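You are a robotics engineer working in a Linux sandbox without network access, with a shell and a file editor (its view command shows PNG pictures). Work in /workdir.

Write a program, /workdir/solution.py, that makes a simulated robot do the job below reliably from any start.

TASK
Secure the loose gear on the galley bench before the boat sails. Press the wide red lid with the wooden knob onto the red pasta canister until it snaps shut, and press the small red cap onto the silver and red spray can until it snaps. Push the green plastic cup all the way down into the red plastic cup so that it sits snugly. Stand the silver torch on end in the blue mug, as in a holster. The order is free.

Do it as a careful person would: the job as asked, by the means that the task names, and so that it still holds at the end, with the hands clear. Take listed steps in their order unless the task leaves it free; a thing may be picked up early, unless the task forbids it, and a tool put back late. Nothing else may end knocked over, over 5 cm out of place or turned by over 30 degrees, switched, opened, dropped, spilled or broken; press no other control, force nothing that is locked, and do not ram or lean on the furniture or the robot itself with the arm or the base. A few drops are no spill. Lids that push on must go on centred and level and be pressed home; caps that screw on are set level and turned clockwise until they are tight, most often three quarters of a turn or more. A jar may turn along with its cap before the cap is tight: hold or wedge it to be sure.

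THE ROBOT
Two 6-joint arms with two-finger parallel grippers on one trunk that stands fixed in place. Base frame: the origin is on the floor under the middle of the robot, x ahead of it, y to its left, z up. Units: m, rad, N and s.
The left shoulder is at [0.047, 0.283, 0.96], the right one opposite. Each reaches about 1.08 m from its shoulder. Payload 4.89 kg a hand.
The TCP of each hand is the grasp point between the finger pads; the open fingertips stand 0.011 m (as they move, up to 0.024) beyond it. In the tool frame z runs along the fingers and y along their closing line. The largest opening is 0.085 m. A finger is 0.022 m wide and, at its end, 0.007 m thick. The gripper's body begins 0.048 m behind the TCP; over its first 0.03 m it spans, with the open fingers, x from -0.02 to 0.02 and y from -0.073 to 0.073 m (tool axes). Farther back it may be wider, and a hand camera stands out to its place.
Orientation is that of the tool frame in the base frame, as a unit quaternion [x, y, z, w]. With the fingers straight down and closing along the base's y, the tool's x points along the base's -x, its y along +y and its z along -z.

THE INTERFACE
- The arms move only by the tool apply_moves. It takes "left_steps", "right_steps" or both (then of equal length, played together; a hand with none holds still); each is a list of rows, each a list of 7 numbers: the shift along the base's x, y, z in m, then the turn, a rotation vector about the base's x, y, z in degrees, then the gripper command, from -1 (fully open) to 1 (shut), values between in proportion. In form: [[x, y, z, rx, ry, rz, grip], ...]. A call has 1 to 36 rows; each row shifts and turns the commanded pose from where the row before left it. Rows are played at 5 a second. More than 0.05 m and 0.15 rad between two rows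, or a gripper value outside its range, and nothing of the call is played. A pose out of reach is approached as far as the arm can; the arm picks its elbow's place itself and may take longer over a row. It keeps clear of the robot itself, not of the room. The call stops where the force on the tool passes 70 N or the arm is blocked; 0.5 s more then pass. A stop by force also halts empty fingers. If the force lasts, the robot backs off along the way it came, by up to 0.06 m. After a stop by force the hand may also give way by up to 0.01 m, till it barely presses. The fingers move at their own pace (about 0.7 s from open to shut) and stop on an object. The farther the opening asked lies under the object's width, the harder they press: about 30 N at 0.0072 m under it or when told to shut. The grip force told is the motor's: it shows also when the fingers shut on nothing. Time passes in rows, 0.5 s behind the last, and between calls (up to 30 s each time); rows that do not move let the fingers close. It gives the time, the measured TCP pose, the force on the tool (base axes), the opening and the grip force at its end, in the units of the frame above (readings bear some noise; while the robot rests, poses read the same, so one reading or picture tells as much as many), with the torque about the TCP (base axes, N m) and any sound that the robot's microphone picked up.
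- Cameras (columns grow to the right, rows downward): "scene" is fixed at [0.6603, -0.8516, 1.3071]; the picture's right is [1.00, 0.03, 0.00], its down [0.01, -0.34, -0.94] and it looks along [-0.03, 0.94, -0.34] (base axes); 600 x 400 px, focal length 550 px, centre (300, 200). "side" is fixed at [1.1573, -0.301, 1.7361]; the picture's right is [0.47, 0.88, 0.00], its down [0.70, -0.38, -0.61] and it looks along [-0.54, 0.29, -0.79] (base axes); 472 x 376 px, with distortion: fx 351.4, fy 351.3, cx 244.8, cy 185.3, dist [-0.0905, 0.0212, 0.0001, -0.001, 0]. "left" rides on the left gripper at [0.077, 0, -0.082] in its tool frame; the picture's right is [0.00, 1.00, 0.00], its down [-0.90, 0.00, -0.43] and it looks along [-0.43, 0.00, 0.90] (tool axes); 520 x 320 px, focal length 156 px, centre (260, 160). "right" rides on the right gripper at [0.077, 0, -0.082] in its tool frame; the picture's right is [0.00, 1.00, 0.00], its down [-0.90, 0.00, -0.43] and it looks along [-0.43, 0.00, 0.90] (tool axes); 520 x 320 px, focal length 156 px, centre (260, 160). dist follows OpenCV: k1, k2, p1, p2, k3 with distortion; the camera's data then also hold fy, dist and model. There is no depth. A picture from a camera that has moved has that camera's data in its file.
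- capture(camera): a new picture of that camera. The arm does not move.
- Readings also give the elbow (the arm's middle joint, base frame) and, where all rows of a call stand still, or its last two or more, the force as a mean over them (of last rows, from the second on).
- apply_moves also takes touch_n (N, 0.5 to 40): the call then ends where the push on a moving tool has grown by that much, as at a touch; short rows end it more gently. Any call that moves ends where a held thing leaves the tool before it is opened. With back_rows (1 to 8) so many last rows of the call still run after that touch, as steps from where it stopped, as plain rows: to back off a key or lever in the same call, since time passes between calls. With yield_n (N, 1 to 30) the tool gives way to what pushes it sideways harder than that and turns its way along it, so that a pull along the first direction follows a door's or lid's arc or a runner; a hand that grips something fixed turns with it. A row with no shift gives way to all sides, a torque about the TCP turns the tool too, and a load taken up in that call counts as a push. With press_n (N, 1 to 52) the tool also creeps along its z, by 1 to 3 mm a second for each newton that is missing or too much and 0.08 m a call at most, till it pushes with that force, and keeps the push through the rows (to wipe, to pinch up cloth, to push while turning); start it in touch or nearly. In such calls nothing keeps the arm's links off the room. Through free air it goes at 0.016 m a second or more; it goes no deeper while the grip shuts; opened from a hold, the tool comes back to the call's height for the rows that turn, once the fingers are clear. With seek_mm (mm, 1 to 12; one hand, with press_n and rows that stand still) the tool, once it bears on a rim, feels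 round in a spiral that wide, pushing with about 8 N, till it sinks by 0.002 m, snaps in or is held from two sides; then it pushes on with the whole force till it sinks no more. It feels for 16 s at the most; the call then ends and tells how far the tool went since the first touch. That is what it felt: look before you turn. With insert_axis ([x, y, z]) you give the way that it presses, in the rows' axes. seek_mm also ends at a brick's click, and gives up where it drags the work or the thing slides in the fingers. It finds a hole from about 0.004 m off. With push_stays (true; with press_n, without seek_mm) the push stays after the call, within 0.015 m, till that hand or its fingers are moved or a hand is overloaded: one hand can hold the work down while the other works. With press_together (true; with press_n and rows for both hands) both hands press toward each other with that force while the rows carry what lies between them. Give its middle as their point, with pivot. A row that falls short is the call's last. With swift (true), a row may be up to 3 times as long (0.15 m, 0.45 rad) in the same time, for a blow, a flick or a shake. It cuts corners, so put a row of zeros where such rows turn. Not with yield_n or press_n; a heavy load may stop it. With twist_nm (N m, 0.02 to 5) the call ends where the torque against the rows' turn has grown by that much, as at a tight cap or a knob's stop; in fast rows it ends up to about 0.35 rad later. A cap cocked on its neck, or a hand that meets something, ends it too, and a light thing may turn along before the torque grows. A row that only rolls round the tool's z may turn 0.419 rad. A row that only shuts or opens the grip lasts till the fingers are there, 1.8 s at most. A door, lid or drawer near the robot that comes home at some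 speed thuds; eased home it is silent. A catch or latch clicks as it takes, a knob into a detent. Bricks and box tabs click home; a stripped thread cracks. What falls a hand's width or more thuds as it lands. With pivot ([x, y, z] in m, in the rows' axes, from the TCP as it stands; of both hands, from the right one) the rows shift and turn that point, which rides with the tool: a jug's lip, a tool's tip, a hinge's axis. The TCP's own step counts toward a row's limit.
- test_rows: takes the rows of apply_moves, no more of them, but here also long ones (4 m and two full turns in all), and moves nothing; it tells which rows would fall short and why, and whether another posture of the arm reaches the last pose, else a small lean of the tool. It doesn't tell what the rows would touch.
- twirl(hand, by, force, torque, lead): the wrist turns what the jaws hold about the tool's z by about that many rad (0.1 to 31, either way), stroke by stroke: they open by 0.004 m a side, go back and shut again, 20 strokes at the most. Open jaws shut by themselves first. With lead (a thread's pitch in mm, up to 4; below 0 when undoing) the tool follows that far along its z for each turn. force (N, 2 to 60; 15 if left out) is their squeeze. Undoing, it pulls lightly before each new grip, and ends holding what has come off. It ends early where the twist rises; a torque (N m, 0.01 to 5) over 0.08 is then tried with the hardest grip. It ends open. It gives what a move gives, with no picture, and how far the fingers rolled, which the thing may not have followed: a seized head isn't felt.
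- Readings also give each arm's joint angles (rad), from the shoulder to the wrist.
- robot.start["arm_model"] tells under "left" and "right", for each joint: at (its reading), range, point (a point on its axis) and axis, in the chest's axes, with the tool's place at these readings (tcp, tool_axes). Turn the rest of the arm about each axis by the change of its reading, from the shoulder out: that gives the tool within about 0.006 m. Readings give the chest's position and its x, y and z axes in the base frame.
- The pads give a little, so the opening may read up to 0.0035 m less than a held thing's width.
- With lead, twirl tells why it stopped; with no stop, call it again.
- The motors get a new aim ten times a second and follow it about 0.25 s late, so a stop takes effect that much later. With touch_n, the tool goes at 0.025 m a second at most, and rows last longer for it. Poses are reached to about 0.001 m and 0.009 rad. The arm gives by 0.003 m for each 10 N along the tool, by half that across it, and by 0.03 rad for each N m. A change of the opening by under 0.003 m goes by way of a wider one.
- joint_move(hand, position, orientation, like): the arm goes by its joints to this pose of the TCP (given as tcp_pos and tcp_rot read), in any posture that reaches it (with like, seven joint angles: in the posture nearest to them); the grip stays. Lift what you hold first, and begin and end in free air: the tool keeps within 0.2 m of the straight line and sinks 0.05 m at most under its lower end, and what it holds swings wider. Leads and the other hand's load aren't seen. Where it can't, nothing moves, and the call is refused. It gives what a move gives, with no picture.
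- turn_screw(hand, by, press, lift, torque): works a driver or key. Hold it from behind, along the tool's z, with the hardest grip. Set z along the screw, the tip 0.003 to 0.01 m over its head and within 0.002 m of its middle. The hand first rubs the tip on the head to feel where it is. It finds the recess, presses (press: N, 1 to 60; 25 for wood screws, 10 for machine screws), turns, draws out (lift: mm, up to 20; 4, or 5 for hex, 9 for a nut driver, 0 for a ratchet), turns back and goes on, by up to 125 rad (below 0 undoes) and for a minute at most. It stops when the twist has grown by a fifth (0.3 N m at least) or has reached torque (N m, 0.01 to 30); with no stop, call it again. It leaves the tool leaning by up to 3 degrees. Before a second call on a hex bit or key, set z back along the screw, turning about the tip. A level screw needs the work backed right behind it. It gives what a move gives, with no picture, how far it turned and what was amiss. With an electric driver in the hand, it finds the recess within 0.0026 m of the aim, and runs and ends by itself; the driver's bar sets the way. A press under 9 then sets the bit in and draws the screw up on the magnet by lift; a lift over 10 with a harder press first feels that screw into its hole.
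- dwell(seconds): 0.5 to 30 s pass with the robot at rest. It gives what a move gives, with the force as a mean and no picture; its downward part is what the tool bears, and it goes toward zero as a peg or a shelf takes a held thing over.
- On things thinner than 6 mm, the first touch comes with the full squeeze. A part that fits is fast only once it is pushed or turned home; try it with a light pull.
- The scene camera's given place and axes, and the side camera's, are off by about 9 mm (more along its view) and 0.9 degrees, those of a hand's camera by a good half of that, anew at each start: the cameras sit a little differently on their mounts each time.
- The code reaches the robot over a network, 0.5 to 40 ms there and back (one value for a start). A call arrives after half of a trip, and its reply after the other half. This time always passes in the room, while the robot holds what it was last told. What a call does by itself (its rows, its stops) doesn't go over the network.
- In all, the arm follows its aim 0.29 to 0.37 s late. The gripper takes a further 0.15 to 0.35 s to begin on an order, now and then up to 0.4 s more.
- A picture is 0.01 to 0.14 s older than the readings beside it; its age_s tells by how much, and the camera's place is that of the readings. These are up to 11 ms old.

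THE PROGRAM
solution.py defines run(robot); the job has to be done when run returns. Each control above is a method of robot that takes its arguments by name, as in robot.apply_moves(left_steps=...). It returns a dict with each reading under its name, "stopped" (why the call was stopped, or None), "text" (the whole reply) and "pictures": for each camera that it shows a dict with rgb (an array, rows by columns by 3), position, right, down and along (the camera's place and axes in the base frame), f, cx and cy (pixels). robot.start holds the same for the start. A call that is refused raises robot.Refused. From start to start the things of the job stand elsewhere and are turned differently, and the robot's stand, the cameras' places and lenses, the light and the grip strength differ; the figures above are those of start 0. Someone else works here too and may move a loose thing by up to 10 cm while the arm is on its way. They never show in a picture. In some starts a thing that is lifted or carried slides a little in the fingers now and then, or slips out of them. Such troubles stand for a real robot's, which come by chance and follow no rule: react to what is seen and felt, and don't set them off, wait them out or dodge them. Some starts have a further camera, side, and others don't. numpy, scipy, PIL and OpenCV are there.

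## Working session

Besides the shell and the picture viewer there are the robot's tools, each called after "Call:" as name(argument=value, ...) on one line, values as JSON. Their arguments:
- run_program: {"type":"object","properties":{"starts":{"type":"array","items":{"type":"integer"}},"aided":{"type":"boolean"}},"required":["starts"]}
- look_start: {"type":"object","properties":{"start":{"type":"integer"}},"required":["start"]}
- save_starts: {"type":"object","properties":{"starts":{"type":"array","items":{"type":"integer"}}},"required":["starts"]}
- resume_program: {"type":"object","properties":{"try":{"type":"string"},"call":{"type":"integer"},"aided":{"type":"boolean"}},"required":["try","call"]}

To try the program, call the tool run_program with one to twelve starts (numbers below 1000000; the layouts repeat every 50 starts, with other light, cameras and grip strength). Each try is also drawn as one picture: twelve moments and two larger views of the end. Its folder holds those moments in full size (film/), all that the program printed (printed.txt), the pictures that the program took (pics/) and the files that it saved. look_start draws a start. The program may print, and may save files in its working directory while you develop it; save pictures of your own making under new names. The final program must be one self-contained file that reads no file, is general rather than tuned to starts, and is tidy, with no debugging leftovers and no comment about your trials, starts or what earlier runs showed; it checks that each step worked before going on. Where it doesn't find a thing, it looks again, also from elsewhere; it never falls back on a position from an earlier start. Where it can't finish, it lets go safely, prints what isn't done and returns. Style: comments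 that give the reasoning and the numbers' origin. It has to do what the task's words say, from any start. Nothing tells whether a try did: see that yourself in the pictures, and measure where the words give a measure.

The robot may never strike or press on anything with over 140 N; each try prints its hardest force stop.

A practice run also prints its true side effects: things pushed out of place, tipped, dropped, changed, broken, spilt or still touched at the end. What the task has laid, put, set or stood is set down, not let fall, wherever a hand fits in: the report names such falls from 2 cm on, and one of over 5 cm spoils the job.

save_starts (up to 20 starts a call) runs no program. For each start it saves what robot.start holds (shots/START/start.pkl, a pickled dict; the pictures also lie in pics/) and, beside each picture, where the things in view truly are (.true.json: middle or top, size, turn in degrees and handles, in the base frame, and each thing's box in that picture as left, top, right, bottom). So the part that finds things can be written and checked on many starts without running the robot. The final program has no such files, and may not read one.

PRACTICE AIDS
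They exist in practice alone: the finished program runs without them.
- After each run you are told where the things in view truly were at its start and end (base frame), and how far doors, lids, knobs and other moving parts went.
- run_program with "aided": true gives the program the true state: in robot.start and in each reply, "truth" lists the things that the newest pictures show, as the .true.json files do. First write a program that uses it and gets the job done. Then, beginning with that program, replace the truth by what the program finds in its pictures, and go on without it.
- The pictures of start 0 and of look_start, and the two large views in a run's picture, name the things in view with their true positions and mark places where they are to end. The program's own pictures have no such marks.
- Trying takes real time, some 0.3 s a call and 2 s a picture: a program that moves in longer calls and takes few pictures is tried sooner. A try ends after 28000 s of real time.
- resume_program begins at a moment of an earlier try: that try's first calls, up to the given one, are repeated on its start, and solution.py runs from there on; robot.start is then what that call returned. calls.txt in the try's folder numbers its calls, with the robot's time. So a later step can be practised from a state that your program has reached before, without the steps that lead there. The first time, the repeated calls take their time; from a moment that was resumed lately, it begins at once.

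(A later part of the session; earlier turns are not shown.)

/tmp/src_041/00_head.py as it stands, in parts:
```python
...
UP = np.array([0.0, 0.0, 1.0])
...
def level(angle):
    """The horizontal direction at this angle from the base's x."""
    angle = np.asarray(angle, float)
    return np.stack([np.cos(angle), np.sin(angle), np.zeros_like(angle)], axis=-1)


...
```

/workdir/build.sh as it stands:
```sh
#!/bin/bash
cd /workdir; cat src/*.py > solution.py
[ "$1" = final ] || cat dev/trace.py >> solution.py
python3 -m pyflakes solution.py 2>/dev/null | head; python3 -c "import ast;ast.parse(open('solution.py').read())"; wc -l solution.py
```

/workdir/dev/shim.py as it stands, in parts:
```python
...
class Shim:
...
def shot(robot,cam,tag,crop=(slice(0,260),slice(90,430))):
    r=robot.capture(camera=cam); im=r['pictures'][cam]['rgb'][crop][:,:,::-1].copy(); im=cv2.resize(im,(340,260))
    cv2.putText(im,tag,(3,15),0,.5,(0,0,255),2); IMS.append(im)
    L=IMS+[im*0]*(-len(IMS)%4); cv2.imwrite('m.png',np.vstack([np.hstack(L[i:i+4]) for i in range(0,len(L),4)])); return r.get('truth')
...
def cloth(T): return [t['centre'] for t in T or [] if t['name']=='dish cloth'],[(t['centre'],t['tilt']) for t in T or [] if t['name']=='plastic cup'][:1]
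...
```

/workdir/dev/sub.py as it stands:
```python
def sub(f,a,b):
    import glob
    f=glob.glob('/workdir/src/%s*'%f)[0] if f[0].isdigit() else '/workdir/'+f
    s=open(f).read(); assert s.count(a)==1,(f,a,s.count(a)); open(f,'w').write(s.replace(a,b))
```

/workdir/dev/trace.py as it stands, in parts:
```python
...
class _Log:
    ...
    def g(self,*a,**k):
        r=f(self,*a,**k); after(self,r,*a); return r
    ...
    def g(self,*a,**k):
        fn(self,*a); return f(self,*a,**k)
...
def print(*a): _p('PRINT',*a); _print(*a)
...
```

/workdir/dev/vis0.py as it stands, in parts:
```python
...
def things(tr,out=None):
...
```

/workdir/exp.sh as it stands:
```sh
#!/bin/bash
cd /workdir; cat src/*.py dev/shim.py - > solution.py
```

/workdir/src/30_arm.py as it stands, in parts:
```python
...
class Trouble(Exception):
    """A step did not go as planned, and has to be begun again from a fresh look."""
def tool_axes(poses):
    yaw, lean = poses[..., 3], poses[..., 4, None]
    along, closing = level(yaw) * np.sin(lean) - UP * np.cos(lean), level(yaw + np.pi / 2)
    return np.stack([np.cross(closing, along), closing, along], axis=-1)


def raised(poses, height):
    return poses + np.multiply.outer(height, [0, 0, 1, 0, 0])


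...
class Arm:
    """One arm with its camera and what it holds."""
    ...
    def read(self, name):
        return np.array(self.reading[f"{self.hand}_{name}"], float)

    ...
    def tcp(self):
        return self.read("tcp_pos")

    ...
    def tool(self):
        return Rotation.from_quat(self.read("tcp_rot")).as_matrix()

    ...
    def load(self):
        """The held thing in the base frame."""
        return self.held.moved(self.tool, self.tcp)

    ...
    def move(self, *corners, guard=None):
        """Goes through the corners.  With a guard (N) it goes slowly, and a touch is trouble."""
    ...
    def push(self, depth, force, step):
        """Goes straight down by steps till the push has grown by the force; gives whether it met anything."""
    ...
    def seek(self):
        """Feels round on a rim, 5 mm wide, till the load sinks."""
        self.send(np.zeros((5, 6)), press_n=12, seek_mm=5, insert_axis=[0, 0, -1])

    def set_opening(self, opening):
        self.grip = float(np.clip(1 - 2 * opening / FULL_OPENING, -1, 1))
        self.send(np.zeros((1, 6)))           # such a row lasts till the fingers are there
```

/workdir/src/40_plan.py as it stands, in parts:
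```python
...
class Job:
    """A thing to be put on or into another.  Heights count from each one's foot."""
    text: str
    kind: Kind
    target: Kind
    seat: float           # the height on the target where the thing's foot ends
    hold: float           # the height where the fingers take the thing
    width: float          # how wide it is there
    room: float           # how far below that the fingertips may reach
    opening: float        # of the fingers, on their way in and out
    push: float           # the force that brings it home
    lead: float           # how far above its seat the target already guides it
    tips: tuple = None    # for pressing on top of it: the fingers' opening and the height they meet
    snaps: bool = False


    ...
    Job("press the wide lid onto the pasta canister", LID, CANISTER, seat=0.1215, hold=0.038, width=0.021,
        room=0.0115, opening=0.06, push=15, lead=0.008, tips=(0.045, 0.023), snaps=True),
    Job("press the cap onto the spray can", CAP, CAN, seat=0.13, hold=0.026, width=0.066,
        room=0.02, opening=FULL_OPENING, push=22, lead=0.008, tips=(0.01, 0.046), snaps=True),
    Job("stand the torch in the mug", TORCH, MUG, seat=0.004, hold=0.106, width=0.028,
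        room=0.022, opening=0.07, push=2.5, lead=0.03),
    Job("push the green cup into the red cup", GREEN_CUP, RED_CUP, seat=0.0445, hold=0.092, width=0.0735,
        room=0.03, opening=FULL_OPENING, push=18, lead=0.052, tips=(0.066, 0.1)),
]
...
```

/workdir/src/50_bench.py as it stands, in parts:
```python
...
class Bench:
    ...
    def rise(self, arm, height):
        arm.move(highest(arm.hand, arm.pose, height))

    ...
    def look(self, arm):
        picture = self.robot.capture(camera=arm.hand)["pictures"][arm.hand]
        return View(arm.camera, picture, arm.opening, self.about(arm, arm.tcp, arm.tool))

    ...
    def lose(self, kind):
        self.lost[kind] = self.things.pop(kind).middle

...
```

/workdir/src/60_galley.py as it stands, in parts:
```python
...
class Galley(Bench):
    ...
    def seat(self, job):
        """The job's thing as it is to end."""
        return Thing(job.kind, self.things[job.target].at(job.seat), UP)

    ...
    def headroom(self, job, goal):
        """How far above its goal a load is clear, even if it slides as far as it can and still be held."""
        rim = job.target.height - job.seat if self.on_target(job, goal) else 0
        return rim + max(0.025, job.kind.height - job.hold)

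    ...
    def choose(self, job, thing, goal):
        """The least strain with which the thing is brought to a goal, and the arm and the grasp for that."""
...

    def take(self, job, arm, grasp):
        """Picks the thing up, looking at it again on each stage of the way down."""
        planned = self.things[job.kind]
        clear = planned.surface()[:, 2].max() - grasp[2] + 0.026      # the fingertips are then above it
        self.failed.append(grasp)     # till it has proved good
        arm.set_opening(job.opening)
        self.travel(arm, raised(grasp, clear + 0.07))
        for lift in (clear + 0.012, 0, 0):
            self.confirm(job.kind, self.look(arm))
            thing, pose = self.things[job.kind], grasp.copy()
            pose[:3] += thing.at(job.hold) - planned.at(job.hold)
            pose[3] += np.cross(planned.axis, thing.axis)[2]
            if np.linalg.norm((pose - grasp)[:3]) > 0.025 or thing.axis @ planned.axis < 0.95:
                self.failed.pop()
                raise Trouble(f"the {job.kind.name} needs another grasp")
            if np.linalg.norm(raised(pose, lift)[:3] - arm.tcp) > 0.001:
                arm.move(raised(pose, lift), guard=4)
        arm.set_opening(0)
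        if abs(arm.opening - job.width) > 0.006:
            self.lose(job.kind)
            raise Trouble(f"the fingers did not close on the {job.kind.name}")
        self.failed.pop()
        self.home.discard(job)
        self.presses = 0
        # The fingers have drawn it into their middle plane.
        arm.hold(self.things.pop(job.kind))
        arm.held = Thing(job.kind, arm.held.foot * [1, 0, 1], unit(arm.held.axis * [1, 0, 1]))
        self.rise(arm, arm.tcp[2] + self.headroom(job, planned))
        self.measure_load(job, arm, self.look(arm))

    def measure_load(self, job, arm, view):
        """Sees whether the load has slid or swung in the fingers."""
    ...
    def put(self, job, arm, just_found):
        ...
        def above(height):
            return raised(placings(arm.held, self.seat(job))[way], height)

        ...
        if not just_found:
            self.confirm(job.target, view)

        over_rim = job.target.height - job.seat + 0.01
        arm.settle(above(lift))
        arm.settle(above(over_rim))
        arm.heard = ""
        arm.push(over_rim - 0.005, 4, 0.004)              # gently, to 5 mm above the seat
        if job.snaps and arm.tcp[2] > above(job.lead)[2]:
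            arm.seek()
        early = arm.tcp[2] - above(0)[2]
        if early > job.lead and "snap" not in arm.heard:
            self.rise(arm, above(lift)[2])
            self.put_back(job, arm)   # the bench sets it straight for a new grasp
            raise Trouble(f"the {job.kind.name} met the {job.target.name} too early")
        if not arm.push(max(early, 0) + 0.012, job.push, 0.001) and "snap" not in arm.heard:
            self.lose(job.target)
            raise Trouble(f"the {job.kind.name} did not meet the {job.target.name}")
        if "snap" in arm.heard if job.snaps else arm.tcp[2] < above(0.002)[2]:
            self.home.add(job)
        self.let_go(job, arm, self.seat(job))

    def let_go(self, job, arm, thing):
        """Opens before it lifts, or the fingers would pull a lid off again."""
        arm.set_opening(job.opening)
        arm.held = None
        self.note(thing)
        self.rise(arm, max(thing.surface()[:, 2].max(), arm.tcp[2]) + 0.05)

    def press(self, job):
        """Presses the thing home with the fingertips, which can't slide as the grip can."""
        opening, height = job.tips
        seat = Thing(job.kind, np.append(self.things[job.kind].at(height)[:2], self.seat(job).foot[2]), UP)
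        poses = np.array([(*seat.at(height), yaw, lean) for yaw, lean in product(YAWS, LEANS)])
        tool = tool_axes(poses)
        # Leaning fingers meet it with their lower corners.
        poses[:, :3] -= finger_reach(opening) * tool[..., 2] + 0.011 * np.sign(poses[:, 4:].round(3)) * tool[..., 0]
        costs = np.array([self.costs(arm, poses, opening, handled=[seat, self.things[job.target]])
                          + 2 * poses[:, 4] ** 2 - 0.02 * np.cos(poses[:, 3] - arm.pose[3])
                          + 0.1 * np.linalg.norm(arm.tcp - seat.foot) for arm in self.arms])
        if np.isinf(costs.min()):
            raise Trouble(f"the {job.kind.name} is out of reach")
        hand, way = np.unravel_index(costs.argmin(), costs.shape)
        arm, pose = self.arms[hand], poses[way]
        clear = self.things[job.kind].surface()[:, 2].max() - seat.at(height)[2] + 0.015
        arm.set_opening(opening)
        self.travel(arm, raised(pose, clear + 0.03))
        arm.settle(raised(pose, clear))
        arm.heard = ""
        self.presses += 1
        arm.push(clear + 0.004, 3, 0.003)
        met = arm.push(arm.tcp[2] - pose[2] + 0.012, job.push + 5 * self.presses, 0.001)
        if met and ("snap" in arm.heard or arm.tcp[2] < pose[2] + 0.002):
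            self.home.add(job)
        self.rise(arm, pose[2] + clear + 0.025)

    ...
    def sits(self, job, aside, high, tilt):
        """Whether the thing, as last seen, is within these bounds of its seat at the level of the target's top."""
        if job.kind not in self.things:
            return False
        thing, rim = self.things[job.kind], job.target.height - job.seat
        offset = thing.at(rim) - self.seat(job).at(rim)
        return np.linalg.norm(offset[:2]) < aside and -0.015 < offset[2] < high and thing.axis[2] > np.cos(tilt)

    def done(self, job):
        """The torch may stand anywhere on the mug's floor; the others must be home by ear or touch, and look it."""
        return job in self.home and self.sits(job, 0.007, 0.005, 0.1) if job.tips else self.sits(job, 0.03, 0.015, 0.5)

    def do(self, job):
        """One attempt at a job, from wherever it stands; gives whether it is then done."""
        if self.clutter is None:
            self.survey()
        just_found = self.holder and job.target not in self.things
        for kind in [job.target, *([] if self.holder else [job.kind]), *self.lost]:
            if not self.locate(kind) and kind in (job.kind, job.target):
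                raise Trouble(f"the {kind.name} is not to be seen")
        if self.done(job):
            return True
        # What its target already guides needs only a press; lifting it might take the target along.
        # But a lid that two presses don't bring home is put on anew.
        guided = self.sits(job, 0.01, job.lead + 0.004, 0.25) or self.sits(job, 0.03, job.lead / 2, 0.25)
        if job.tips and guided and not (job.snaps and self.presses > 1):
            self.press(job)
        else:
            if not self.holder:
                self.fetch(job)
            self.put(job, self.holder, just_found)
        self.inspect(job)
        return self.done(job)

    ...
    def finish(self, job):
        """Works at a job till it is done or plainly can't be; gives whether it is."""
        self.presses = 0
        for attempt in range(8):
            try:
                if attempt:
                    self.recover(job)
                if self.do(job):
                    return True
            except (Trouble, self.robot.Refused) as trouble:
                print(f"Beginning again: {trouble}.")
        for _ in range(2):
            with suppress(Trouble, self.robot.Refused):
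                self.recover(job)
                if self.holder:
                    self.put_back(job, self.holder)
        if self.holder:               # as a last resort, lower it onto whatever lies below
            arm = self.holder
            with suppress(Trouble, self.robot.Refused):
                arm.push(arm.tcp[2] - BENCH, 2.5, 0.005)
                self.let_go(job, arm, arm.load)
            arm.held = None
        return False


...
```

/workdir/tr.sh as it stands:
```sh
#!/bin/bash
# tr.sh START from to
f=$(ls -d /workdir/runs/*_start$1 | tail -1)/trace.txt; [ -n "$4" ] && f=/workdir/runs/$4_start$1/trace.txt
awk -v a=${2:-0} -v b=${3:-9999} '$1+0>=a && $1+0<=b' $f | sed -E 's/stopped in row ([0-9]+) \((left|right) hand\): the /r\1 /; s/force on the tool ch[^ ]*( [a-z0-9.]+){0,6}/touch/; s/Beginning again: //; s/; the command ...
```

```bash
cd /workdir; cat >> dev/shim.py <<'E'
def rows_of(arm,poses):
    places=np.vstack([arm.tcp,poses[:,:3]]); tools=Rotation.from_matrix(np.concatenate([arm.tool[None],tool_axes(poses)]))
    return [[*map(float,r),arm.grip] for r in np.c_[np.diff(places,axis=0),(tools[1:]*tools[:-1].inv()).as_rotvec(degrees=True)]]
class Peel:
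    def __init__(s,robot,lyaw=-120,below=.063,z=1.33):
        s.robot=robot=Shim(robot); s.L,s.R=L,R=Arm(robot,'left'),Arm(robot,'right'); L.grip=1.0
        p=L.pose; s.q=q=np.array([.62,.1,z,np.radians(lyaw),p[4]])
        L.move(raised(p,.22),q); s.foot=q[:3]-.092*UP; s.u=level(np.radians(60))
        R.set_opening(.085); R.move(np.array([.5,-.25,1.3,np.radians(60),np.radians(45)]),s.rp(.14,-below))
        R.move(s.rp(-.005,-below),guard=8); R.set_opening(0); print('pinch',R.opening)
        s.cmd=np.array([-.005,-below,lyaw]); s.L.reading=R.reading
    def rp(s,d,h): return np.array([*(s.foot-d*s.u+h*UP),np.radians(60),np.radians(90)])
    def lp(s,y): return np.array([*s.q[:3],np.radians(y),s.q[4]])
    def go(s,d,h,y=None,n=None):
        # commanded increments, so that a standing load is kept
        new=np.array([d,h,s.cmd[2] if y is None else y]); dl=new-s.cmd
        n=n or int(max(np.hypot(*dl[:2])/.006,abs(dl[2])/7,2))+1
        r=[[*map(float,(-dl[0]*s.u+dl[1]*UP)/n),0,0,0,1.]]*n+[[0]*6+[1.]]*2
        l=[[0,0,0,0,0,float(dl[2]/n),1.]]*n+[[0]*6+[1.]]*2
        s.L.reading=s.R.reading=rd=s.robot.apply_moves(left_steps=l,right_steps=r); s.cmd=new
        F=s.R.read('wrist_force'); s.F=F; o=s.R.tcp-s.foot
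        print('d %3d h %3d yaw %4d | is %3d %3d | out %4.1f up %4.1f side %4.1f | w %.4f %.4f L %s'%(d*1000,h*1000,new[2],-o@s.u*1000,o[2]*1000,F@s.u,-F[2],F@np.cross(UP,s.u),s.R.opening,s.L.opening,((s.L.tcp-s.q[:3])*1000).round()),rd['stopped'] or '')
        return np.linalg.norm(F)
    def pic(s,tag,cam='left'):
        T=shot(s.robot,cam,tag,(slice(20,320),slice(90,430))); c,g=cloth(T)
        print('   ',tag,'cloth',c and (np.array(c[0])-s.foot),'cup',g and (np.array(g[0][0])-s.foot,g[0][1]))
E
./exp.sh <<'E'
def run(robot):
    P=Peel(robot,lyaw=-120)
    P.go(.04,-.048); F=P.go(.065,-.025); F=P.go(.08,-.005); P.pic('round')
    h=-.005; y=40
    for k in range(26):
        h+=np.clip((7-F)*.002,-.003,.012); y=-y
        F=P.go(.08+max(h-.04,0)*.12,h,-120+y)
        if k%4==3: P.pic('%d'%(h*1000))
        if h>.17: break
    P.go(P.cmd[0],h,-120); P.pic('end')
    for k in range(6):
        if P.go(P.cmd[0]+.012,h)>8: break
    P.pic('away'); P.pic('away','right')
E
```

```text
(no output)
```

Call:
resume_program(try="042_start222", call=106, aided=true)

```text
start 222: the program ran to its end; ended at 379 s after 52 calls; force stops 0; side effects: beaker is still touched; dish cloth is still touched; picture: runs/051_start222/film.png
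truly, at the start (base frame, m): canister middle [0.778, -0.293, 0.927], turned 26.0 degrees; penetrating oil can middle [0.505, 0.248, 0.941], turned 33.0 degrees; plastic cup middle [0.84, 0.209, 0.911], turned -51.0 degrees; spare beaker top [0.73, -0.13, 0.864], turned 49.0 degrees; torch middle [0.536, -0.026, 0.882], turned 40.0 degrees; mug blue top [0.498, -0.24, 0.864], turned -106.0 degrees; lid middle [0.61, 0.33, 0.883], turned -90.0 degrees; enamel mug middle [0.494, -0.255, 0.9], turned -106.0 degrees; dish cloth middle [0.84, 0.181, 0.862]; plastic cup middle [0.73, -0.13, 0.91], turned 49.0 degrees; dish brush middle [0.735, 0.47, 0.88], turned -88.0 degrees
truly, at the end (base frame, m): canister middle [0.777, -0.293, 0.927], turned 26.0 degrees; penetrating oil can middle [0.506, 0.249, 0.941], turned 33.0 degrees; plastic cup middle [0.613, 0.069, 1.296], turned -147.0 degrees; spare beaker top [0.73, -0.13, 0.864], turned 49.0 degrees; torch middle [0.503, -0.212, 0.947], turned -101.0 degrees; mug blue top [0.498, -0.24, 0.864], turned -106.0 degrees; dish cloth middle [0.569, 0.001, 1.241]; lid middle [0.506, 0.249, 1.013], turned -99.0 degrees; plastic cup middle [0.73, -0.13, 0.91], turned 49.0 degrees; enamel mug middle [0.494, -0.254, 0.9], turned -106.0 degrees; lid middle [0.777, -0.293, 1.003], turned -80.0 degrees
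truly, parts that move: top drawer unit drawer slides from 0 (shut) to 475 (open) mm: 0 at the start, 0 to 0 on the way, 0 at the end; second drawer unit drawer slides from 0 (shut) to 475 (open) mm: 0 at the start, 0 to 0 on the way, 0 at the end
   8 yaw  -80 | is  77   3 | out  8.8 up  3.8 side -6.9 | w 0.0038 0.0733 L [-5. -3. -0.] 
    8 cloth [-0.022 -0.06  -0.002] cup (array([ 0.001, -0.016,  0.052]), 16)
d  80 h   5 yaw -160 | is  80   1 | out -1.8 up  5.6 side  4.1 | w 0.0038 0.0733 L [ 1. -1.  1.] 
d  80 h   5 yaw  -80 | is  77   1 | out  8.4 up  2.4 side -6.0 | w 0.0038 0.0733 L [-5. -3. -1.] 
d  80 h   2 yaw -160 | is  80   0 | out -0.7 up  3.8 side  3.4 | w 0.0038 0.0733 L [-0. -1.  0.] 
d  80 h   5 yaw  -80 | is  76   2 | out  8.2 up  2.8 side -7.3 | w 0.0038 0.0733 L [-5. -3.  0.] 
    5 cloth [-0.022 -0.06  -0.003] cup (array([ 0.001, -0.015,  0.053]), 16)
d  80 h   2 yaw -160 | is  80   1 | out -0.3 up  2.9 side  3.3 | w 0.0038 0.0733 L [ 0. -1.  0.] 
d  80 h   8 yaw  -80 | is  77   4 | out  8.6 up  4.1 side -8.1 | w 0.0038 0.0733 L [-5. -3. -0.] 
d  80 h   5 yaw -160 | is  80   3 | out -1.3 up  5.3 side  4.8 | w 0.0038 0.0733 L [ 1. -2.  1.] 
d  80 h   4 yaw  -80 | is  77   1 | out  8.7 up  3.2 side -7.6 | w 0.0038 0.0733 L [-4. -3. -0.] 
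    4 cloth [-0.023 -0.06  -0.004] cup (array([ 0.001, -0.015,  0.052]), 16)
d  80 h   1 yaw -160 | is  80   1 | out -1.4 up  3.0 side  4.2 | w 0.0038 0.0733 L [-0. -1.  1.] 
d  80 h   4 yaw  -80 | is  77   2 | out  8.5 up  3.7 side -6.4 | w 0.0038 0.0733 L [-5. -2.  0.] 
d  80 h   1 yaw -160 | is  80   1 | out -0.8 up  3.4 side  4.3 | w 0.0038 0.0733 L [ 0. -2.  0.] 
d  80 h   4 yaw  -80 | is  77   3 | out  8.7 up  3.6 side -6.9 | w 0.0038 0.0733 L [-4. -3. -0.] 
    4 cloth [-0.023 -0.06  -0.002] cup (array([ 0.001, -0.015,  0.052]), 15)
d  80 h   1 yaw -160 | is  80   1 | out -0.6 up  3.8 side  4.5 | w 0.0038 0.0733 L [ 0. -1.  0.] 
d  80 h   4 yaw  -80 | is  77   3 | out  7.9 up  3.8 side -7.1 | w 0.0038 0.0733 L [-5. -2. -1.] 
d  80 h   4 yaw -120 | is  80   4 | out -0.9 up  2.3 side  3.9 | w 0.0038 0.0733 L [ 0.  0. -1.] 
    end cloth [-0.031 -0.06   0.   ] cup (array([-0.002, -0.014,  0.052]), 16)
d  92 h   4 yaw -120 | is  91   4 | out  2.7 up  3.4 side  1.8 | w 0.0038 0.0733 L [-2. -1. -1.] 
d 104 h   4 yaw -120 | is 103   4 | out  2.6 up  1.9 side  0.5 | w 0.0038 0.0730 L [-2. -1. -2.] 
d 115 h   4 yaw -120 | is 115   5 | out  3.3 up  0.1 side  0.2 | w 0.0038 0.0730 L [-2. -1. -2.] 
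d 128 h   4 yaw -120 | is 126   5 | out  8.0 up -1.2 side -1.9 | w 0.0038 0.0722 L [-4. -2. -3.] 
    away cloth [-0.051 -0.099  0.003] cup (array([-0.007, -0.031,  0.058]), 40)
    away cloth [-0.051 -0.099  0.003] cup (array([-0.007, -0.031,  0.058]), 40)
```

```bash
cd /workdir; for r in runs/01[7-9]* runs/02* runs/03[01]* runs/03[4-9]* runs/040* runs/04[3-8]*; do echo "== $r: $(awk '/^def run\(robot\)/{n=NR} {a[NR]=$0} END{for(i=n+1;i<=NR;i++) printf "%s;", a[i]}' $r/solution.py | tr -s ' ' | grep -o 'for .*' | cut -c1-150)"; grep -o '\[ *-\?[0-9.]\+ \+-\?[0-9.]\+ \+-\?[0-9.]\+ *\]' $r/printed.txt | tr -d '[]' | awk '{m=sqrt($1*$1+$2*$2+$3*$3); if(m>M&&m<200){M=m;s=$0}} END{print "   max",M,s}'; done 2>/dev/null | cut -c1-190
```

```text
== runs/017_start124: for t in r['truth'] if t['name']=='plastic cup']; def mv(d,n,rot=(0,0,0),g=1,t=False,**k):; r=robot.apply_moves(left_steps=[[*(np.array(d)/n),*(np.arr
   max  
== runs/018_start124: for i in range(10):; L.send([[0.0,0.0,0.004,0,0,0]]*2+[[0]*6]*6); print(i,L.tcp,L.read('wrist_force'),L.opening,L.reading['right_wrist_force'],L.readi
   max 7.37631 -1.6 -0.1  7.2
== runs/019_start124: for i in range(15):; L.send([[0.0,0.0,0.002,0,0,0]]*2+[[0]*6]*4); print(i,L.tcp,L.read('wrist_force'),L.opening,L.reading['right_wrist_force'],L.readi
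   max 10.2572 -2.3 -3.4 -9.4
== runs/020_start124: for i in range(16):; L.send([[0.0,0.002,0.001,0,0,0]]*2+[[0]*6]*3); print(i,L.tcp,L.read('wrist_force'),L.read('ft_torque'),L.opening,L.reading['right
   max 5.09608 -0.8 -4.7 -1.8
== runs/021_start124: for i in range(22):; L.send([[0.0,0.0,0.002,0,0,0]]*2+[[0]*6]*3); print(i,L.tcp[2],L.read('wrist_force'),L.read('ft_torque')[:2],L.opening,L.reading['
   max  
== runs/022_start124: for i in range(22):; L.send([[0.0,0.0,0.002,0,0,0]]*2+[[0]*6]*3); print(i,L.tcp[2],L.read('wrist_force'),L.read('ft_torque')[:2],L.opening,L.reading['
   max 13.403 -1.4  6.2 11.8
== runs/023_start124: for i in range(24):; L.send([[*(ray*.0015),0,0,0]]*2+[[0]*6]*3); F=L.read('wrist_force'); print(i,'%.1f'%(F@ray),F,L.read('ft_torque')[:2],L.opening,L
   max 1.4 -0.6  0.4 -1.2
== runs/024_start124: for i in range(20):; L.send([[*(ray*.0015),0,0,0]]*2+[[0]*6]*3); F=L.read('wrist_force'); print(i,'%.1f'%(F@ray),F,L.opening,L.reading['right_wrist_fo
   max 35.1801  -5.6 -22.8 -26.2
== runs/025_start144: for i in range(28):; L.send([[*(ray*.0015),0,0,0]]*2+[[0]*6]*3); F=L.read('wrist_force'); out.append('%.0f'%-(F@ray)); if i%4==3: shot(robot,'left','s
   max  
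== runs/026_start107: for i in range(28):; L.send([[*(ray*.0015),0,0,0]]*2+[[0]*6]*3); F=L.read('wrist_force'); out.append('%.0f'%-(F@ray)); if i%4==3: shot(robot,'left','s
   max  
== runs/027_start144: for i in range(28):; L.send([[*(ray*.0015),0,0,0]]*2+[[0]*6]*3); F=L.read('wrist_force'); out.append('%.0f'%-(F@ray)); if i%4==3: shot(robot,'left','s
   max 26.546 -3.  -2.  26.3
== runs/028_start144: for sign,n in ((1,7),(-1,14),(1,14),(-1,7)):; for i in range(n):; if L.send([[0,0,0,*(ray*sign*3.3)]]*3+[[0]*6]): print(L.reading['stopped']); rep(); 
   max  
== runs/029_start107: for i in range(40):; L.send([[*(ray*.0015),0,0,0]]*2+[[0]*6]*3); F=L.read('wrist_force'); out.append('%.0f'%-(F@ray)); if i%6==5: shot(robot,'left','s
   max 39.8875 -5.6 -2.7 39.4
== runs/030_start144: for c in ('left','scene'):; print([t for t in robot.capture(camera=c).get('truth') if 'cup' in t['name'] or 'cloth' in t['name'] or 'beaker' in t['nam
   max  
== runs/031_start144: for c in ('left','scene'):; print([t for t in robot.capture(camera=c).get('truth') if 'cup' in t['name'] or 'cloth' in t['name'] or 'beaker' in t['nam
   max  
== runs/034_start200: for t in T if t['name'] in('lid','canister')]; print(R.tcp,R.read('grasp_force'),lid()); t=R.reading['clock']; st=R.send(np.zeros((5,6)),press_n=15,se
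   max 1.35861  0.852 -0.201  1.039
== runs/035_start200: for t in T if t['name'] in('lid','canister') and t['centre'][0]<1]; print(R.tcp,R.read('grasp_force'),lid()); p=R.pose; p[2]=1.062; R.move(p); p[:2]+=
   max 1.35861  0.852 -0.201  1.039
== runs/036_start200: for t in T if t['name'] in('lid','canister') and t['centre'][0]<1]; p0=R.pose; p0[2]=1.062; for off in ([0,-.002],[-.002,0],[0,.005],[.005,0],[-.003,-
   max 1.36873  0.853 -0.203  1.051
== runs/037_start144: for i in range(36):; L.send([[*(ray*.0015),0,0,0]]*2+[[0]*6]*3); F=L.read('wrist_force'); out.append('%.0f'%-(F@ray)); if i%4==3: shot(robot,'left','s
   max  
== runs/038_start144: for i in range(36):; L.send([[*(ray*.0015),0,0,0]]*2+[[0]*6]*3); F=L.read('wrist_force'); out.append('%.0f'%-(F@ray)); if i%4==3: shot(robot,'left','s
   max  
== runs/039_start144: for i in range(30):; L.send([[*(ray*.0015),0,0,0]]*2+[[0]*6]*3); F=L.read('wrist_force'); out.append('%.0f/%.0f'%(-(F@ray),L.opening*1000)); if i%4==3
   max 52.7072   3.5 -52.2   6.4
== runs/040_start144: for i in range(40):; L.send([[*(ray*.0015),0,0,0]]*2+[[0]*6]*3); F=L.read('wrist_force'); out.append('%.0f/%.0f'%(-(F@ray),L.opening*1000)); if i%4==3
   max 37.0753 -4.5  0.3 36.8
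== runs/043_start222: for lean in (60,90,105,120,135,150,165):; q[4]=np.radians(lean); q[2]=1.2+.0008*max(lean-90,0); try: L.move(q); except Trouble as t: print(t); robot.d
   max 1.71172 -0.1  1.6 -0.6
== runs/044_start222: for k in range(14):; st=R.send([[-.0025,0,-.0003,0,0,0]]*4+[[0]*6]*3); if k%2: both('pull %d'%(10*k+10)); else: print(R.read('wrist_force')); if st or
   max 1.44376 0.851 0.055 1.165
== runs/045_start222: for k in range(14):; st=R.send([[-.0025,0,-.0003,0,0,0]]*4+[[0]*6]*3); if k%2: both('pull %d'%(10*k+10)); else: print(R.read('wrist_force')); if st or
   max 39.918 39.9 -1.2  0. 
== runs/046_start222: for k in range(7)]); L.move(*P); both('laid'); p,c=pin_for(np.array([laid_pose(cup,g,tilt,way,s) for s in (-.03,.08)]),(.735,.08),S); print(p,c); do_p
   max  
== runs/047_start222: for k in range(7)]); L.move(*P); both('laid'); p,c=pin_for(np.array([laid_pose(cup,g,tilt,way,s) for s in (-.03,.08)]),(.735,.08),S); print(p,c); do_p
   max  
== runs/048_start222: for k in range(7)]); L.move(*P); both('laid'); p,c=pin_for(np.array([laid_pose(cup,g,tilt,way,s) for s in (-.03,.08)]),(.735,.08),S); print(p,c); do_p
   max 1.2139 0.772 0.128 0.928
```

```bash
cd /workdir; ./exp.sh <<'E'
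def run(robot):
    P=Peel(robot,lyaw=-30)
    P.go(.04,-.048); P.go(.065,-.025); P.go(.08,0); P.go(.08,.02); P.pic('round')
    h=.02; top=0
    while h<.09:
        h+=.008; F=P.go(.08,h); top=max(top,F)
        if F>30 or (top>10 and F<.5*top): break
    P.pic('dropped')
    for y in (-50,-70,-90,-120): P.go(.08,h,y)
    P.pic('turned')
    for k in range(12):
        h+=.01; F=P.go(.08,h)
        if k%3==2: P.pic('%d'%(h*1000))
        if F>15: break
    for k in range(6):
        if P.go(P.cmd[0]+.015,h)>8: break
    P.pic('away')
E
```

```text
(no output)
```

Call:
resume_program(try="042_start222", call=106, aided=true)

```text
start 222: the program ran to its end; ended at 310 s after 31 calls; force stops 0; side effects: beaker is still touched; dish cloth is still touched; picture: runs/052_start222/film.png
truly, at the start (base frame, m): canister middle [0.778, -0.293, 0.927], turned 26.0 degrees; penetrating oil can middle [0.505, 0.248, 0.941], turned 33.0 degrees; plastic cup middle [0.84, 0.209, 0.911], turned -51.0 degrees; spare beaker top [0.73, -0.13, 0.864], turned 49.0 degrees; torch middle [0.536, -0.026, 0.882], turned 40.0 degrees; mug blue top [0.498, -0.24, 0.864], turned -106.0 degrees; lid middle [0.61, 0.33, 0.883], turned -90.0 degrees; enamel mug middle [0.494, -0.255, 0.9], turned -106.0 degrees; dish cloth middle [0.84, 0.181, 0.862]; plastic cup middle [0.73, -0.13, 0.91], turned 49.0 degrees; dish brush middle [0.735, 0.47, 0.88], turned -88.0 degrees
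truly, at the end (base frame, m): canister middle [0.777, -0.293, 0.927], turned 26.0 degrees; penetrating oil can middle [0.506, 0.249, 0.941], turned 33.0 degrees; plastic cup middle [0.613, 0.073, 1.32], turned 177.0 degrees; spare beaker top [0.73, -0.13, 0.864], turned 49.0 degrees; torch middle [0.503, -0.212, 0.947], turned -99.0 degrees; mug blue top [0.498, -0.24, 0.864], turned -106.0 degrees; dish cloth middle [0.566, 0.028, 1.329]; lid middle [0.506, 0.249, 1.013], turned -99.0 degrees
truly, parts that move: top drawer unit drawer slides from 0 (shut) to 475 (open) mm: 0 at the start, 0 to 0 on the way, 0 at the end; second drawer unit drawer slides from 0 (shut) to 475 (open) mm: 0 at the start, 0 to 0 on the way, 0 at the end
pinch 0.0041
d  40 h -48 yaw  -30 | is  39 -47 | out  0.9 up -0.5 side  0.2 | w 0.0041 0.0733 L [-0. -1. -1.] 
d  65 h -25 yaw  -30 | is  63 -24 | out  5.4 up -0.6 side -0.7 | w 0.0041 0.0733 L [-1. -2. -1.] 
d  80 h   0 yaw  -30 | is  77  -1 | out  8.9 up  3.3 side  1.1 | w 0.0041 0.0733 L [-2. -3.  2.] 
d  80 h  20 yaw  -30 | is  77  17 | out  7.5 up  7.7 side -0.0 | w 0.0041 0.0733 L [-1. -2.  4.] 
    round cloth [-0.03  -0.054  0.003] cup (array([-0.001, -0.004,  0.055]), 2)
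d  80 h  28 yaw  -30 | is  77  24 | out  6.5 up  9.5 side -0.9 | w 0.0041 0.0733 L [-2. -2.  5.] 
d  80 h  36 yaw  -30 | is  77  31 | out  6.7 up 10.6 side -0.6 | w 0.0041 0.0733 L [-2. -2.  6.] 
d  80 h  44 yaw  -30 | is  78  39 | out  5.5 up 13.0 side  0.3 | w 0.0041 0.0733 L [-2. -2.  6.] 
d  80 h  52 yaw  -30 | is  77  45 | out  5.7 up 17.0 side -0.2 | w 0.0041 0.0733 L [-2. -2.  8.] 
d  80 h  60 yaw  -30 | is  77  54 | out  4.8 up 14.1 side -2.7 | w 0.0041 0.0733 L [-2. -1.  7.] 
d  80 h  68 yaw  -30 | is  78  61 | out  5.7 up 17.4 side -2.7 | w 0.0041 0.0733 L [-2. -2.  9.] 
d  80 h  76 yaw  -30 | is  77  67 | out  6.4 up 21.9 side -2.2 | w 0.0041 0.0733 L [-3. -1. 11.] 
d  80 h  84 yaw  -30 | is  77  75 | out  3.0 up 21.6 side -7.0 | w 0.0041 0.0739 L [-3. -1. 11.] 
d  80 h  92 yaw  -30 | is  77  82 | out  2.0 up 25.2 side -7.1 | w 0.0041 0.0743 L [-4.  0. 12.] 
    dropped cloth [-0.028 -0.062  0.063] cup (array([ 0.001, -0.012,  0.072]), 23)
d  80 h  92 yaw  -50 | is  79  87 | out  0.1 up 25.1 side -3.1 | w 0.0041 0.0747 L [-2.  0. 12.] 
d  80 h  92 yaw  -70 | is  81  93 | out -2.9 up 11.1 side -4.7 | w 0.0041 0.0720 L [-1.  2.  6.] 
d  80 h  92 yaw  -90 | is  83  97 | out -8.8 up  5.2 side  7.8 | w 0.0041 0.0718 L [4. 2. 2.] 
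d  80 h  92 yaw -120 | is  84 101 | out -10.7 up -4.5 side 16.7 | w 0.0034 0.0718 L [ 7.  2. -1.] 
    turned cloth [-0.051 -0.063  0.086] cup (array([-0.002, -0.024,  0.079]), 61)
d  80 h 102 yaw -120 | is  84 108 | out -11.6 up  3.8 side 17.1 | w 0.0042 0.0718 L [5. 3. 1.] 
d  95 h 102 yaw -120 | is  95 107 | out  1.2 up  1.7 side 12.3 | w 0.0039 0.0718 L [ 3. -1.  1.] 
    away cloth [-0.054 -0.072  0.091] cup (array([-0.007, -0.027,  0.082]), 62)
```

```bash
cd /workdir; head -14 runs/052_start222/printed.txt
```

```text
pinch 0.0041
d  40 h -48 yaw  -30 | is  39 -47 | out  0.9 up -0.5 side  0.2 | w 0.0041 0.0733 L [-0. -1. -1.] 
d  65 h -25 yaw  -30 | is  63 -24 | out  5.4 up -0.6 side -0.7 | w 0.0041 0.0733 L [-1. -2. -1.] 
d  80 h   0 yaw  -30 | is  77  -1 | out  8.9 up  3.3 side  1.1 | w 0.0041 0.0733 L [-2. -3.  2.] 
d  80 h  20 yaw  -30 | is  77  17 | out  7.5 up  7.7 side -0.0 | w 0.0041 0.0733 L [-1. -2.  4.] 
    round cloth [-0.03  -0.054  0.003] cup (array([-0.001, -0.004,  0.055]), 2)
d  80 h  28 yaw  -30 | is  77  24 | out  6.5 up  9.5 side -0.9 | w 0.0041 0.0733 L [-2. -2.  5.] 
d  80 h  36 yaw  -30 | is  77  31 | out  6.7 up 10.6 side -0.6 | w 0.0041 0.0733 L [-2. -2.  6.] 
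d  80 h  44 yaw  -30 | is  78  39 | out  5.5 up 13.0 side  0.3 | w 0.0041 0.0733 L [-2. -2.  6.] 
d  80 h  52 yaw  -30 | is  77  45 | out  5.7 up 17.0 side -0.2 | w 0.0041 0.0733 L [-2. -2.  8.] 
d  80 h  60 yaw  -30 | is  77  54 | out  4.8 up 14.1 side -2.7 | w 0.0041 0.0733 L [-2. -1.  7.] 
d  80 h  68 yaw  -30 | is  78  61 | out  5.7 up 17.4 side -2.7 | w 0.0041 0.0733 L [-2. -2.  9.] 
d  80 h  76 yaw  -30 | is  77  67 | out  6.4 up 21.9 side -2.2 | w 0.0041 0.0733 L [-3. -1. 11.] 
d  80 h  84 yaw  -30 | is  77  75 | out  3.0 up 21.6 side -7.0 | w 0.0041 0.0739 L [-3. -1. 11.] 
```

```bash
cd /workdir; cat dev/sub.py; cp -r src /tmp/src_052; ./tr.sh 222 100 135 042 | cut -c1-170
```

```text
def sub(f,a,b):
    import glob
    f=glob.glob('/workdir/src/%s*'%f)[0] if f[0].isdigit() else '/workdir/'+f
    s=open(f).read(); assert s.count(a)==1,(f,a,s.count(a)); open(f,'w').write(s.replace(a,b))
101 240.1 confirm green cup at [840 210 910] err [-0.1 1.3 -1 ] tilt 0.0/0 n 158 sup 0.83
103 243.1 confirm green cup at [840 210 910] err [-0.4 1.3 -1 ] tilt 0.0/0 n 144 sup 0.78
107 248.5 load green cup at [840 210 934] err [0.6 0.3 -0.8] tilt 0.0/0 held [23.4 0 89.1] seen [0.4 0.4 -2.1] 0.98 [] w 0.0733
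109 253.8 load green cup at [730 -131 1035] err [0.1 0.2 -0.7] tilt 0.2/0 held [23.4 0 89.1] seen [1.2 0.1 -2.8] 0.98 [] w 0.0733
109 253.8 confirm red cup at [731 -130 910] err [0.7 -0.3 0 ] tilt 0.0/0 n 108 sup 0.65
115 265.1 move left 4 z 1.0185 F [-0.2, -0.1, 0.2] w 0.0733 r14 touch
116 270.3 move left 18 z 1.0086 F [-0.6, -0.6, 2.7] w 0.0733 r24 touch
116 270.3 letgo [729.2 -129.6 1008.6] [-30.1 15.4] foot-goal [-0.6 0.1 12 ] f 42.9
122 279.3 target red cup at [731 -128 910] err [-0.3 0.7 0 ] tilt 0.0/0 0.54 0.54 0.54
122 279.3 inspect green cup at [729 -129 969] err [-0.9 0.7 1.1] tilt 1.5/0 [0 0 1] 0.63
122 279.3 covering 0.85
122 279.3 inspect False [-2.9 -1 14.6]
125 284.4 PRESS
131 303.4 move right 3 z 1.0348 F [-0.1, -1.0, 1.0] w 0.0666 r8 touch
132 309.3 move right 23 z 1.0094 F [-0.4, 0.7, 0.3] w 0.0661 None
```

```bash
cd /workdir; python3 - <<'E'
exec(open('/workdir/dev/sub.py').read())
sub('40','''    push: float           # the force that brings it home
    lead: float           # how far above its seat the target already guides it
    tips: tuple = None    # for pressing on top of it: the fingers' opening and the height they meet
    snaps: bool = False
''','''    push: float           # the force that brings it home
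    lead: float           # how far above its seat the target already guides it
    fit: str              # "snap", "snug" or "loose"
    tips: tuple = None    # for pressing on top of a lid: the fingers' opening and the height they meet
''')
sub('40','push=15, lead=0.008, tips=(0.045, 0.023), snaps=True)','push=15, lead=0.008, fit="snap", tips=(0.045, 0.023))')
sub('40','push=22, lead=0.008, tips=(0.01, 0.046), snaps=True)','push=22, lead=0.008, fit="snap", tips=(0.01, 0.046))')
sub('40','push=2.5, lead=0.03)','push=2.5, lead=0.03, fit="loose")')
sub('40','lead=0.052, tips=(0.066, 0.1))','lead=0.052, fit="snug")')
sub('60','''    def take(self, job, arm, grasp):
        """Picks the thing up, looking at it again on each stage of the way down."""
''','''    def take(self, job, arm, grasp):
        self.close_on(job, arm, grasp)
        self.home.discard(job)
        self.presses = 0
        self.rise(arm, arm.tcp[2] + self.headroom(job, arm.load))
        self.measure_load(job, arm, self.look(arm))

    def close_on(self, job, arm, grasp):
        """Takes hold of the thing, looking at it again on each stage of the way down."""
''')
sub('60','''        self.failed.pop()
        self.home.discard(job)
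        self.presses = 0
        # The fingers''','''        self.failed.pop()
        # The fingers''')
sub('60','''        self.rise(arm, arm.tcp[2] + self.headroom(job, planned))
        self.measure_load(job, arm, self.look(arm))
''','')
sub('60','''        if job.snaps and arm.tcp[2] > above(job.lead)[2]:
            arm.seek()
        early = arm.tcp[2] - above(0)[2]
        if early > job.lead and "snap" not in arm.heard:
''','''        if job.fit == "snap" and self.shortfall(job, arm) > job.lead:
            arm.seek()
        if self.shortfall(job, arm) > job.lead and "snap" not in arm.heard:
''')
sub('60','''        if not arm.push(max(early, 0) + 0.012, job.push, 0.001) and "snap" not in arm.heard:
            self.lose(job.target)
            raise Trouble(f"the {job.kind.name} did not meet the {job.target.name}")
        if "snap" in arm.heard if job.snaps else arm.tcp[2] < above(0.002)[2]:
            self.home.add(job)
        self.let_go(job, arm, self.seat(job))
''','''        self.push_home(job, arm)

    def shortfall(self, job, arm):
        """How far the load is above its seat."""
        return arm.load.foot[2] - self.seat(job).foot[2]

    def push_home(self, job, arm):
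        """Pushes the load onto its seat and lets go of it.  A cup that stops short is pushed twice as hard."""
        for force in (job.push, 2 * job.push) if job.fit == "snug" else (job.push,):
            if not arm.push(max(self.shortfall(job, arm), 0) + 0.012, force, 0.001) and "snap" not in arm.heard:
                self.lose(job.target)
                raise Trouble(f"the {job.kind.name} did not meet the {job.target.name}")
            if "snap" in arm.heard if job.fit == "snap" else self.shortfall(job, arm) < 0.002:
                self.home.add(job)
                break
        self.let_go(job, arm, self.seat(job))
''')
sub('60','''    def press(self, job):
        """Presses the thing home with the fingertips, which can't slide as the grip can."""
''','''    def push_again(self, job):
        """Takes hold of the cup where it sits and pushes it on.  Fingertips on its thin rim would tip it over."""
        cost, arm, grasp = self.choose(job, self.things[job.kind], self.seat(job))
        if np.isinf(cost):
            raise Trouble(f"the {job.kind.name} is out of reach")
        self.close_on(job, arm, grasp)
        self.presses += 1
        self.push_home(job, arm)

    def press(self, job):
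        """Presses a lid home with the fingertips, which can't slide as the grip can."""
''')
sub('60','''        return job in self.home and self.sits(job, 0.007, 0.005, 0.1) if job.tips else self.sits(job, 0.03, 0.015, 0.5)
''','''        if job.fit == "loose":
            return self.sits(job, 0.03, 0.015, 0.5)
        return job in self.home and self.sits(job, 0.007, 0.005, 0.1)
''')
sub('60','''        if job.tips and guided and not (job.snaps and self.presses > 1):
            self.press(job)
''','''        if guided and job.fit == "snap" and self.presses < 2:
            self.press(job)
        elif guided and job.fit == "snug":
            self.push_again(job)
''')
sub('60','''                if self.do(job):
                    return True
''','''                if self.do(job):
                    return True
                if job.fit == "snug" and self.presses:
                    return False      # something is in the way, and more force won't help
''')
E
cat dev/trace.py
```

```text
# ======== development only ========
import pickle as _pk, time as _tm, traceback as _tb, functools as _ft
np.set_printoptions(precision=1,suppress=True,linewidth=200)
class _Log:
    def __init__(s,robot):
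        s.r=robot; s.start=robot.start; s.Refused=robot.Refused; s.log=[('start',{},s.pack(robot.start))]; s.truth=[]; s.clock=0
    def pack(s,rep):
        rep=dict(rep)
        if rep.get('pictures'): rep['pictures']={c:{**p,'rgb':cv2.imencode('.png',p['rgb'])[1]} for c,p in rep['pictures'].items() if c in HANDS}
        return rep
    def __getattr__(s,name):
        def f(**kw):
            rep=getattr(s.r,name)(**kw); s.log.append((name,kw,s.pack(rep)))
            if 'clock' in rep: s.clock=rep['clock']
            if name=='capture': s.truth=rep.get('truth') or []
            if name=='apply_moves' and ('seek_mm' in kw or rep['stopped'] or rep.get('heard') or 'touch_n' in kw and kw['touch_n']!=4):
                h='left' if 'left_steps' in kw else 'right'
                _p('move',h,'SEEK' if 'seek_mm' in kw else kw.get('touch_n'),'z %.4f'%rep[h+'_tcp_pos'][2],'F',rep[h+'_wrist_force'],'w',rep[h+'_gripper_width'],rep.get('heard',''),str(rep['stopped'])[:60])
            return rep
        return f
_R=None; _OUT=[]
def _p(*a): _OUT.append('%3d %5.1f '%(len(_R.log)-1,_R.clock)+' '.join(map(str,a)))
def _true(kind,near):
    best=None
    for t in _R.truth:
        n=t['name']
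        ok={LID:n=='lid' and max(t['size'])>.1 and t['size'][0]<.12,CAP:n=='lid' and abs(t['size'][0]-.066)<.003,CAN:n=='penetrating oil can',CANISTER:n=='canister',TORCH:n=='torch',MUG:n=='mug blue',RED_CUP:n=='plastic cup',GREEN_CUP:n=='plastic cup'}[kind]
        if ok:
            c=np.array(t['centre'] if 'centre' in t else t['top'])
            if best is None or np.linalg.norm(c-near)<np.linalg.norm(best[0]-near): best=c,t.get('tilt')
    return best
def _err(th):
    t=_true(th.kind,th.middle)
    return '%s at %s'%(th.kind.name,(th.middle*1000).round())+(' err %s tilt %.1f/%s'%((th.middle-t[0])*1000,np.degrees(np.arccos(min(th.axis[2],1))),t[1]) if t else '')
def _wrap(name,after):
    f=getattr(Galley,name)
    def g(self,*a,**k):
        r=f(self,*a,**k); after(self,r,*a); return r
    setattr(Galley,name,g)
_fit=fit; _LAST=[0]
_FITS=[None]
def fit(*a,**k):
    r=_fit(*a,**k); _LAST.append(r[0][1] if r else 0); _FITS[0]=r; return r
_cov=covering
def covering(*a):
    r=_cov(*a); _p('  covering %.2f'%r); return r
_best=best_of; _BEST=[]
def best_of(c,*a,**k):
    import sys
    r=_best(c,*a,**k); who=sys._getframe(1).f_code.co_name; _BEST.append(r)
    if who=='inspect' or who=='find' and r[1]>.33: _p(' ',who,r[0] and _err(r[0]),r[0] and r[0].axis,'%.2f'%r[1])
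    return r
_wrap('survey',lambda s,r:_p('cams',*[a.camera.error*1000 for a in s.arms]))
_wrap('confirm',lambda s,r,k,v:_p('confirm',_err(s.things[k]),'n',len(v.shows(s.things[k])[0]),'sup %.2f'%_LAST[-1]))
_refit=refit; _RF=[None]
def refit(*a,**k):
    import sys
    n=len(_BEST); r=_refit(*a,**k); _RF[0]=(r,' '.join('%.2f'%b[1] for b in _BEST[n:]))
    if sys._getframe(1).f_code.co_name=='inspect': _p('  target',_err(r[0]),'%.2f'%r[1],_RF[0][1])
    return r
def _ml(s,r,j,a,v):
    (t,u),alt=_RF[0]
    _p('load',_err(a.load),'held',a.held.foot*1000,'seen',t and (t.middle-a.load.middle)@a.tool*1000,'%.2f [%s]'%(u,alt),'w',a.opening)
_wrap('measure_load',_ml)
def _before(name,fn):
    f=getattr(Galley,name)
    def g(self,*a,**k):
        fn(self,*a); return f(self,*a,**k)
    setattr(Galley,name,g)
_before('take',lambda s,j,a,g:_p('TAKE',j.kind.name,a.hand,g[:3]*1000,np.degrees(g[3:])))
_before('set_down',lambda s,j,a,g:_p('SETDOWN',g.middle*1000,g.axis))
_before('press',lambda s,j:_p('PRESS'))
_before('let_go',lambda s,j,a,t:_p('letgo',a.tcp*1000,np.degrees(a.pose[3:]),'foot-goal',(a.load.foot-t.foot)*1000,'f',a.read('grasp_force')))
_wrap('inspect',lambda s,r,j:_p('inspect',s.done(j),j.kind in s.things and (s.things[j.kind].foot-s.things[j.target].at(j.seat))*1000))
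_STATE={}
def _st(s,v,a): _STATE[len(_R.log)-1]=dict(hand=a.hand,err=a.camera.error.copy(),opening=a.opening,held=a.held and a.held.kind.name,clutter=None,things=[(t.kind.name,t.foot,t.axis) for t in v.things])
_wrap('look',_st)
_print=print
def print(*a): _p('PRINT',*a); _print(*a)
_run=run
def run(robot):
    global _R
    _R=_Log(robot); t=_tm.process_time()
    try: _run(_R)
    except Exception: _p(_tb.format_exc()); _print(_tb.format_exc())
    finally:
        import resource; _p('cpu %.0f rss %d'%(_tm.process_time()-t,resource.getrusage(resource.RUSAGE_SELF).ru_maxrss/1000))
        _pk.dump((_R.log,_STATE),open('log.pkl','wb')); open('trace.txt','w').write('\n'.join(_OUT)+'\n')
```

```bash
cd /workdir; ./build.sh
```

```text
1507 solution.py
```

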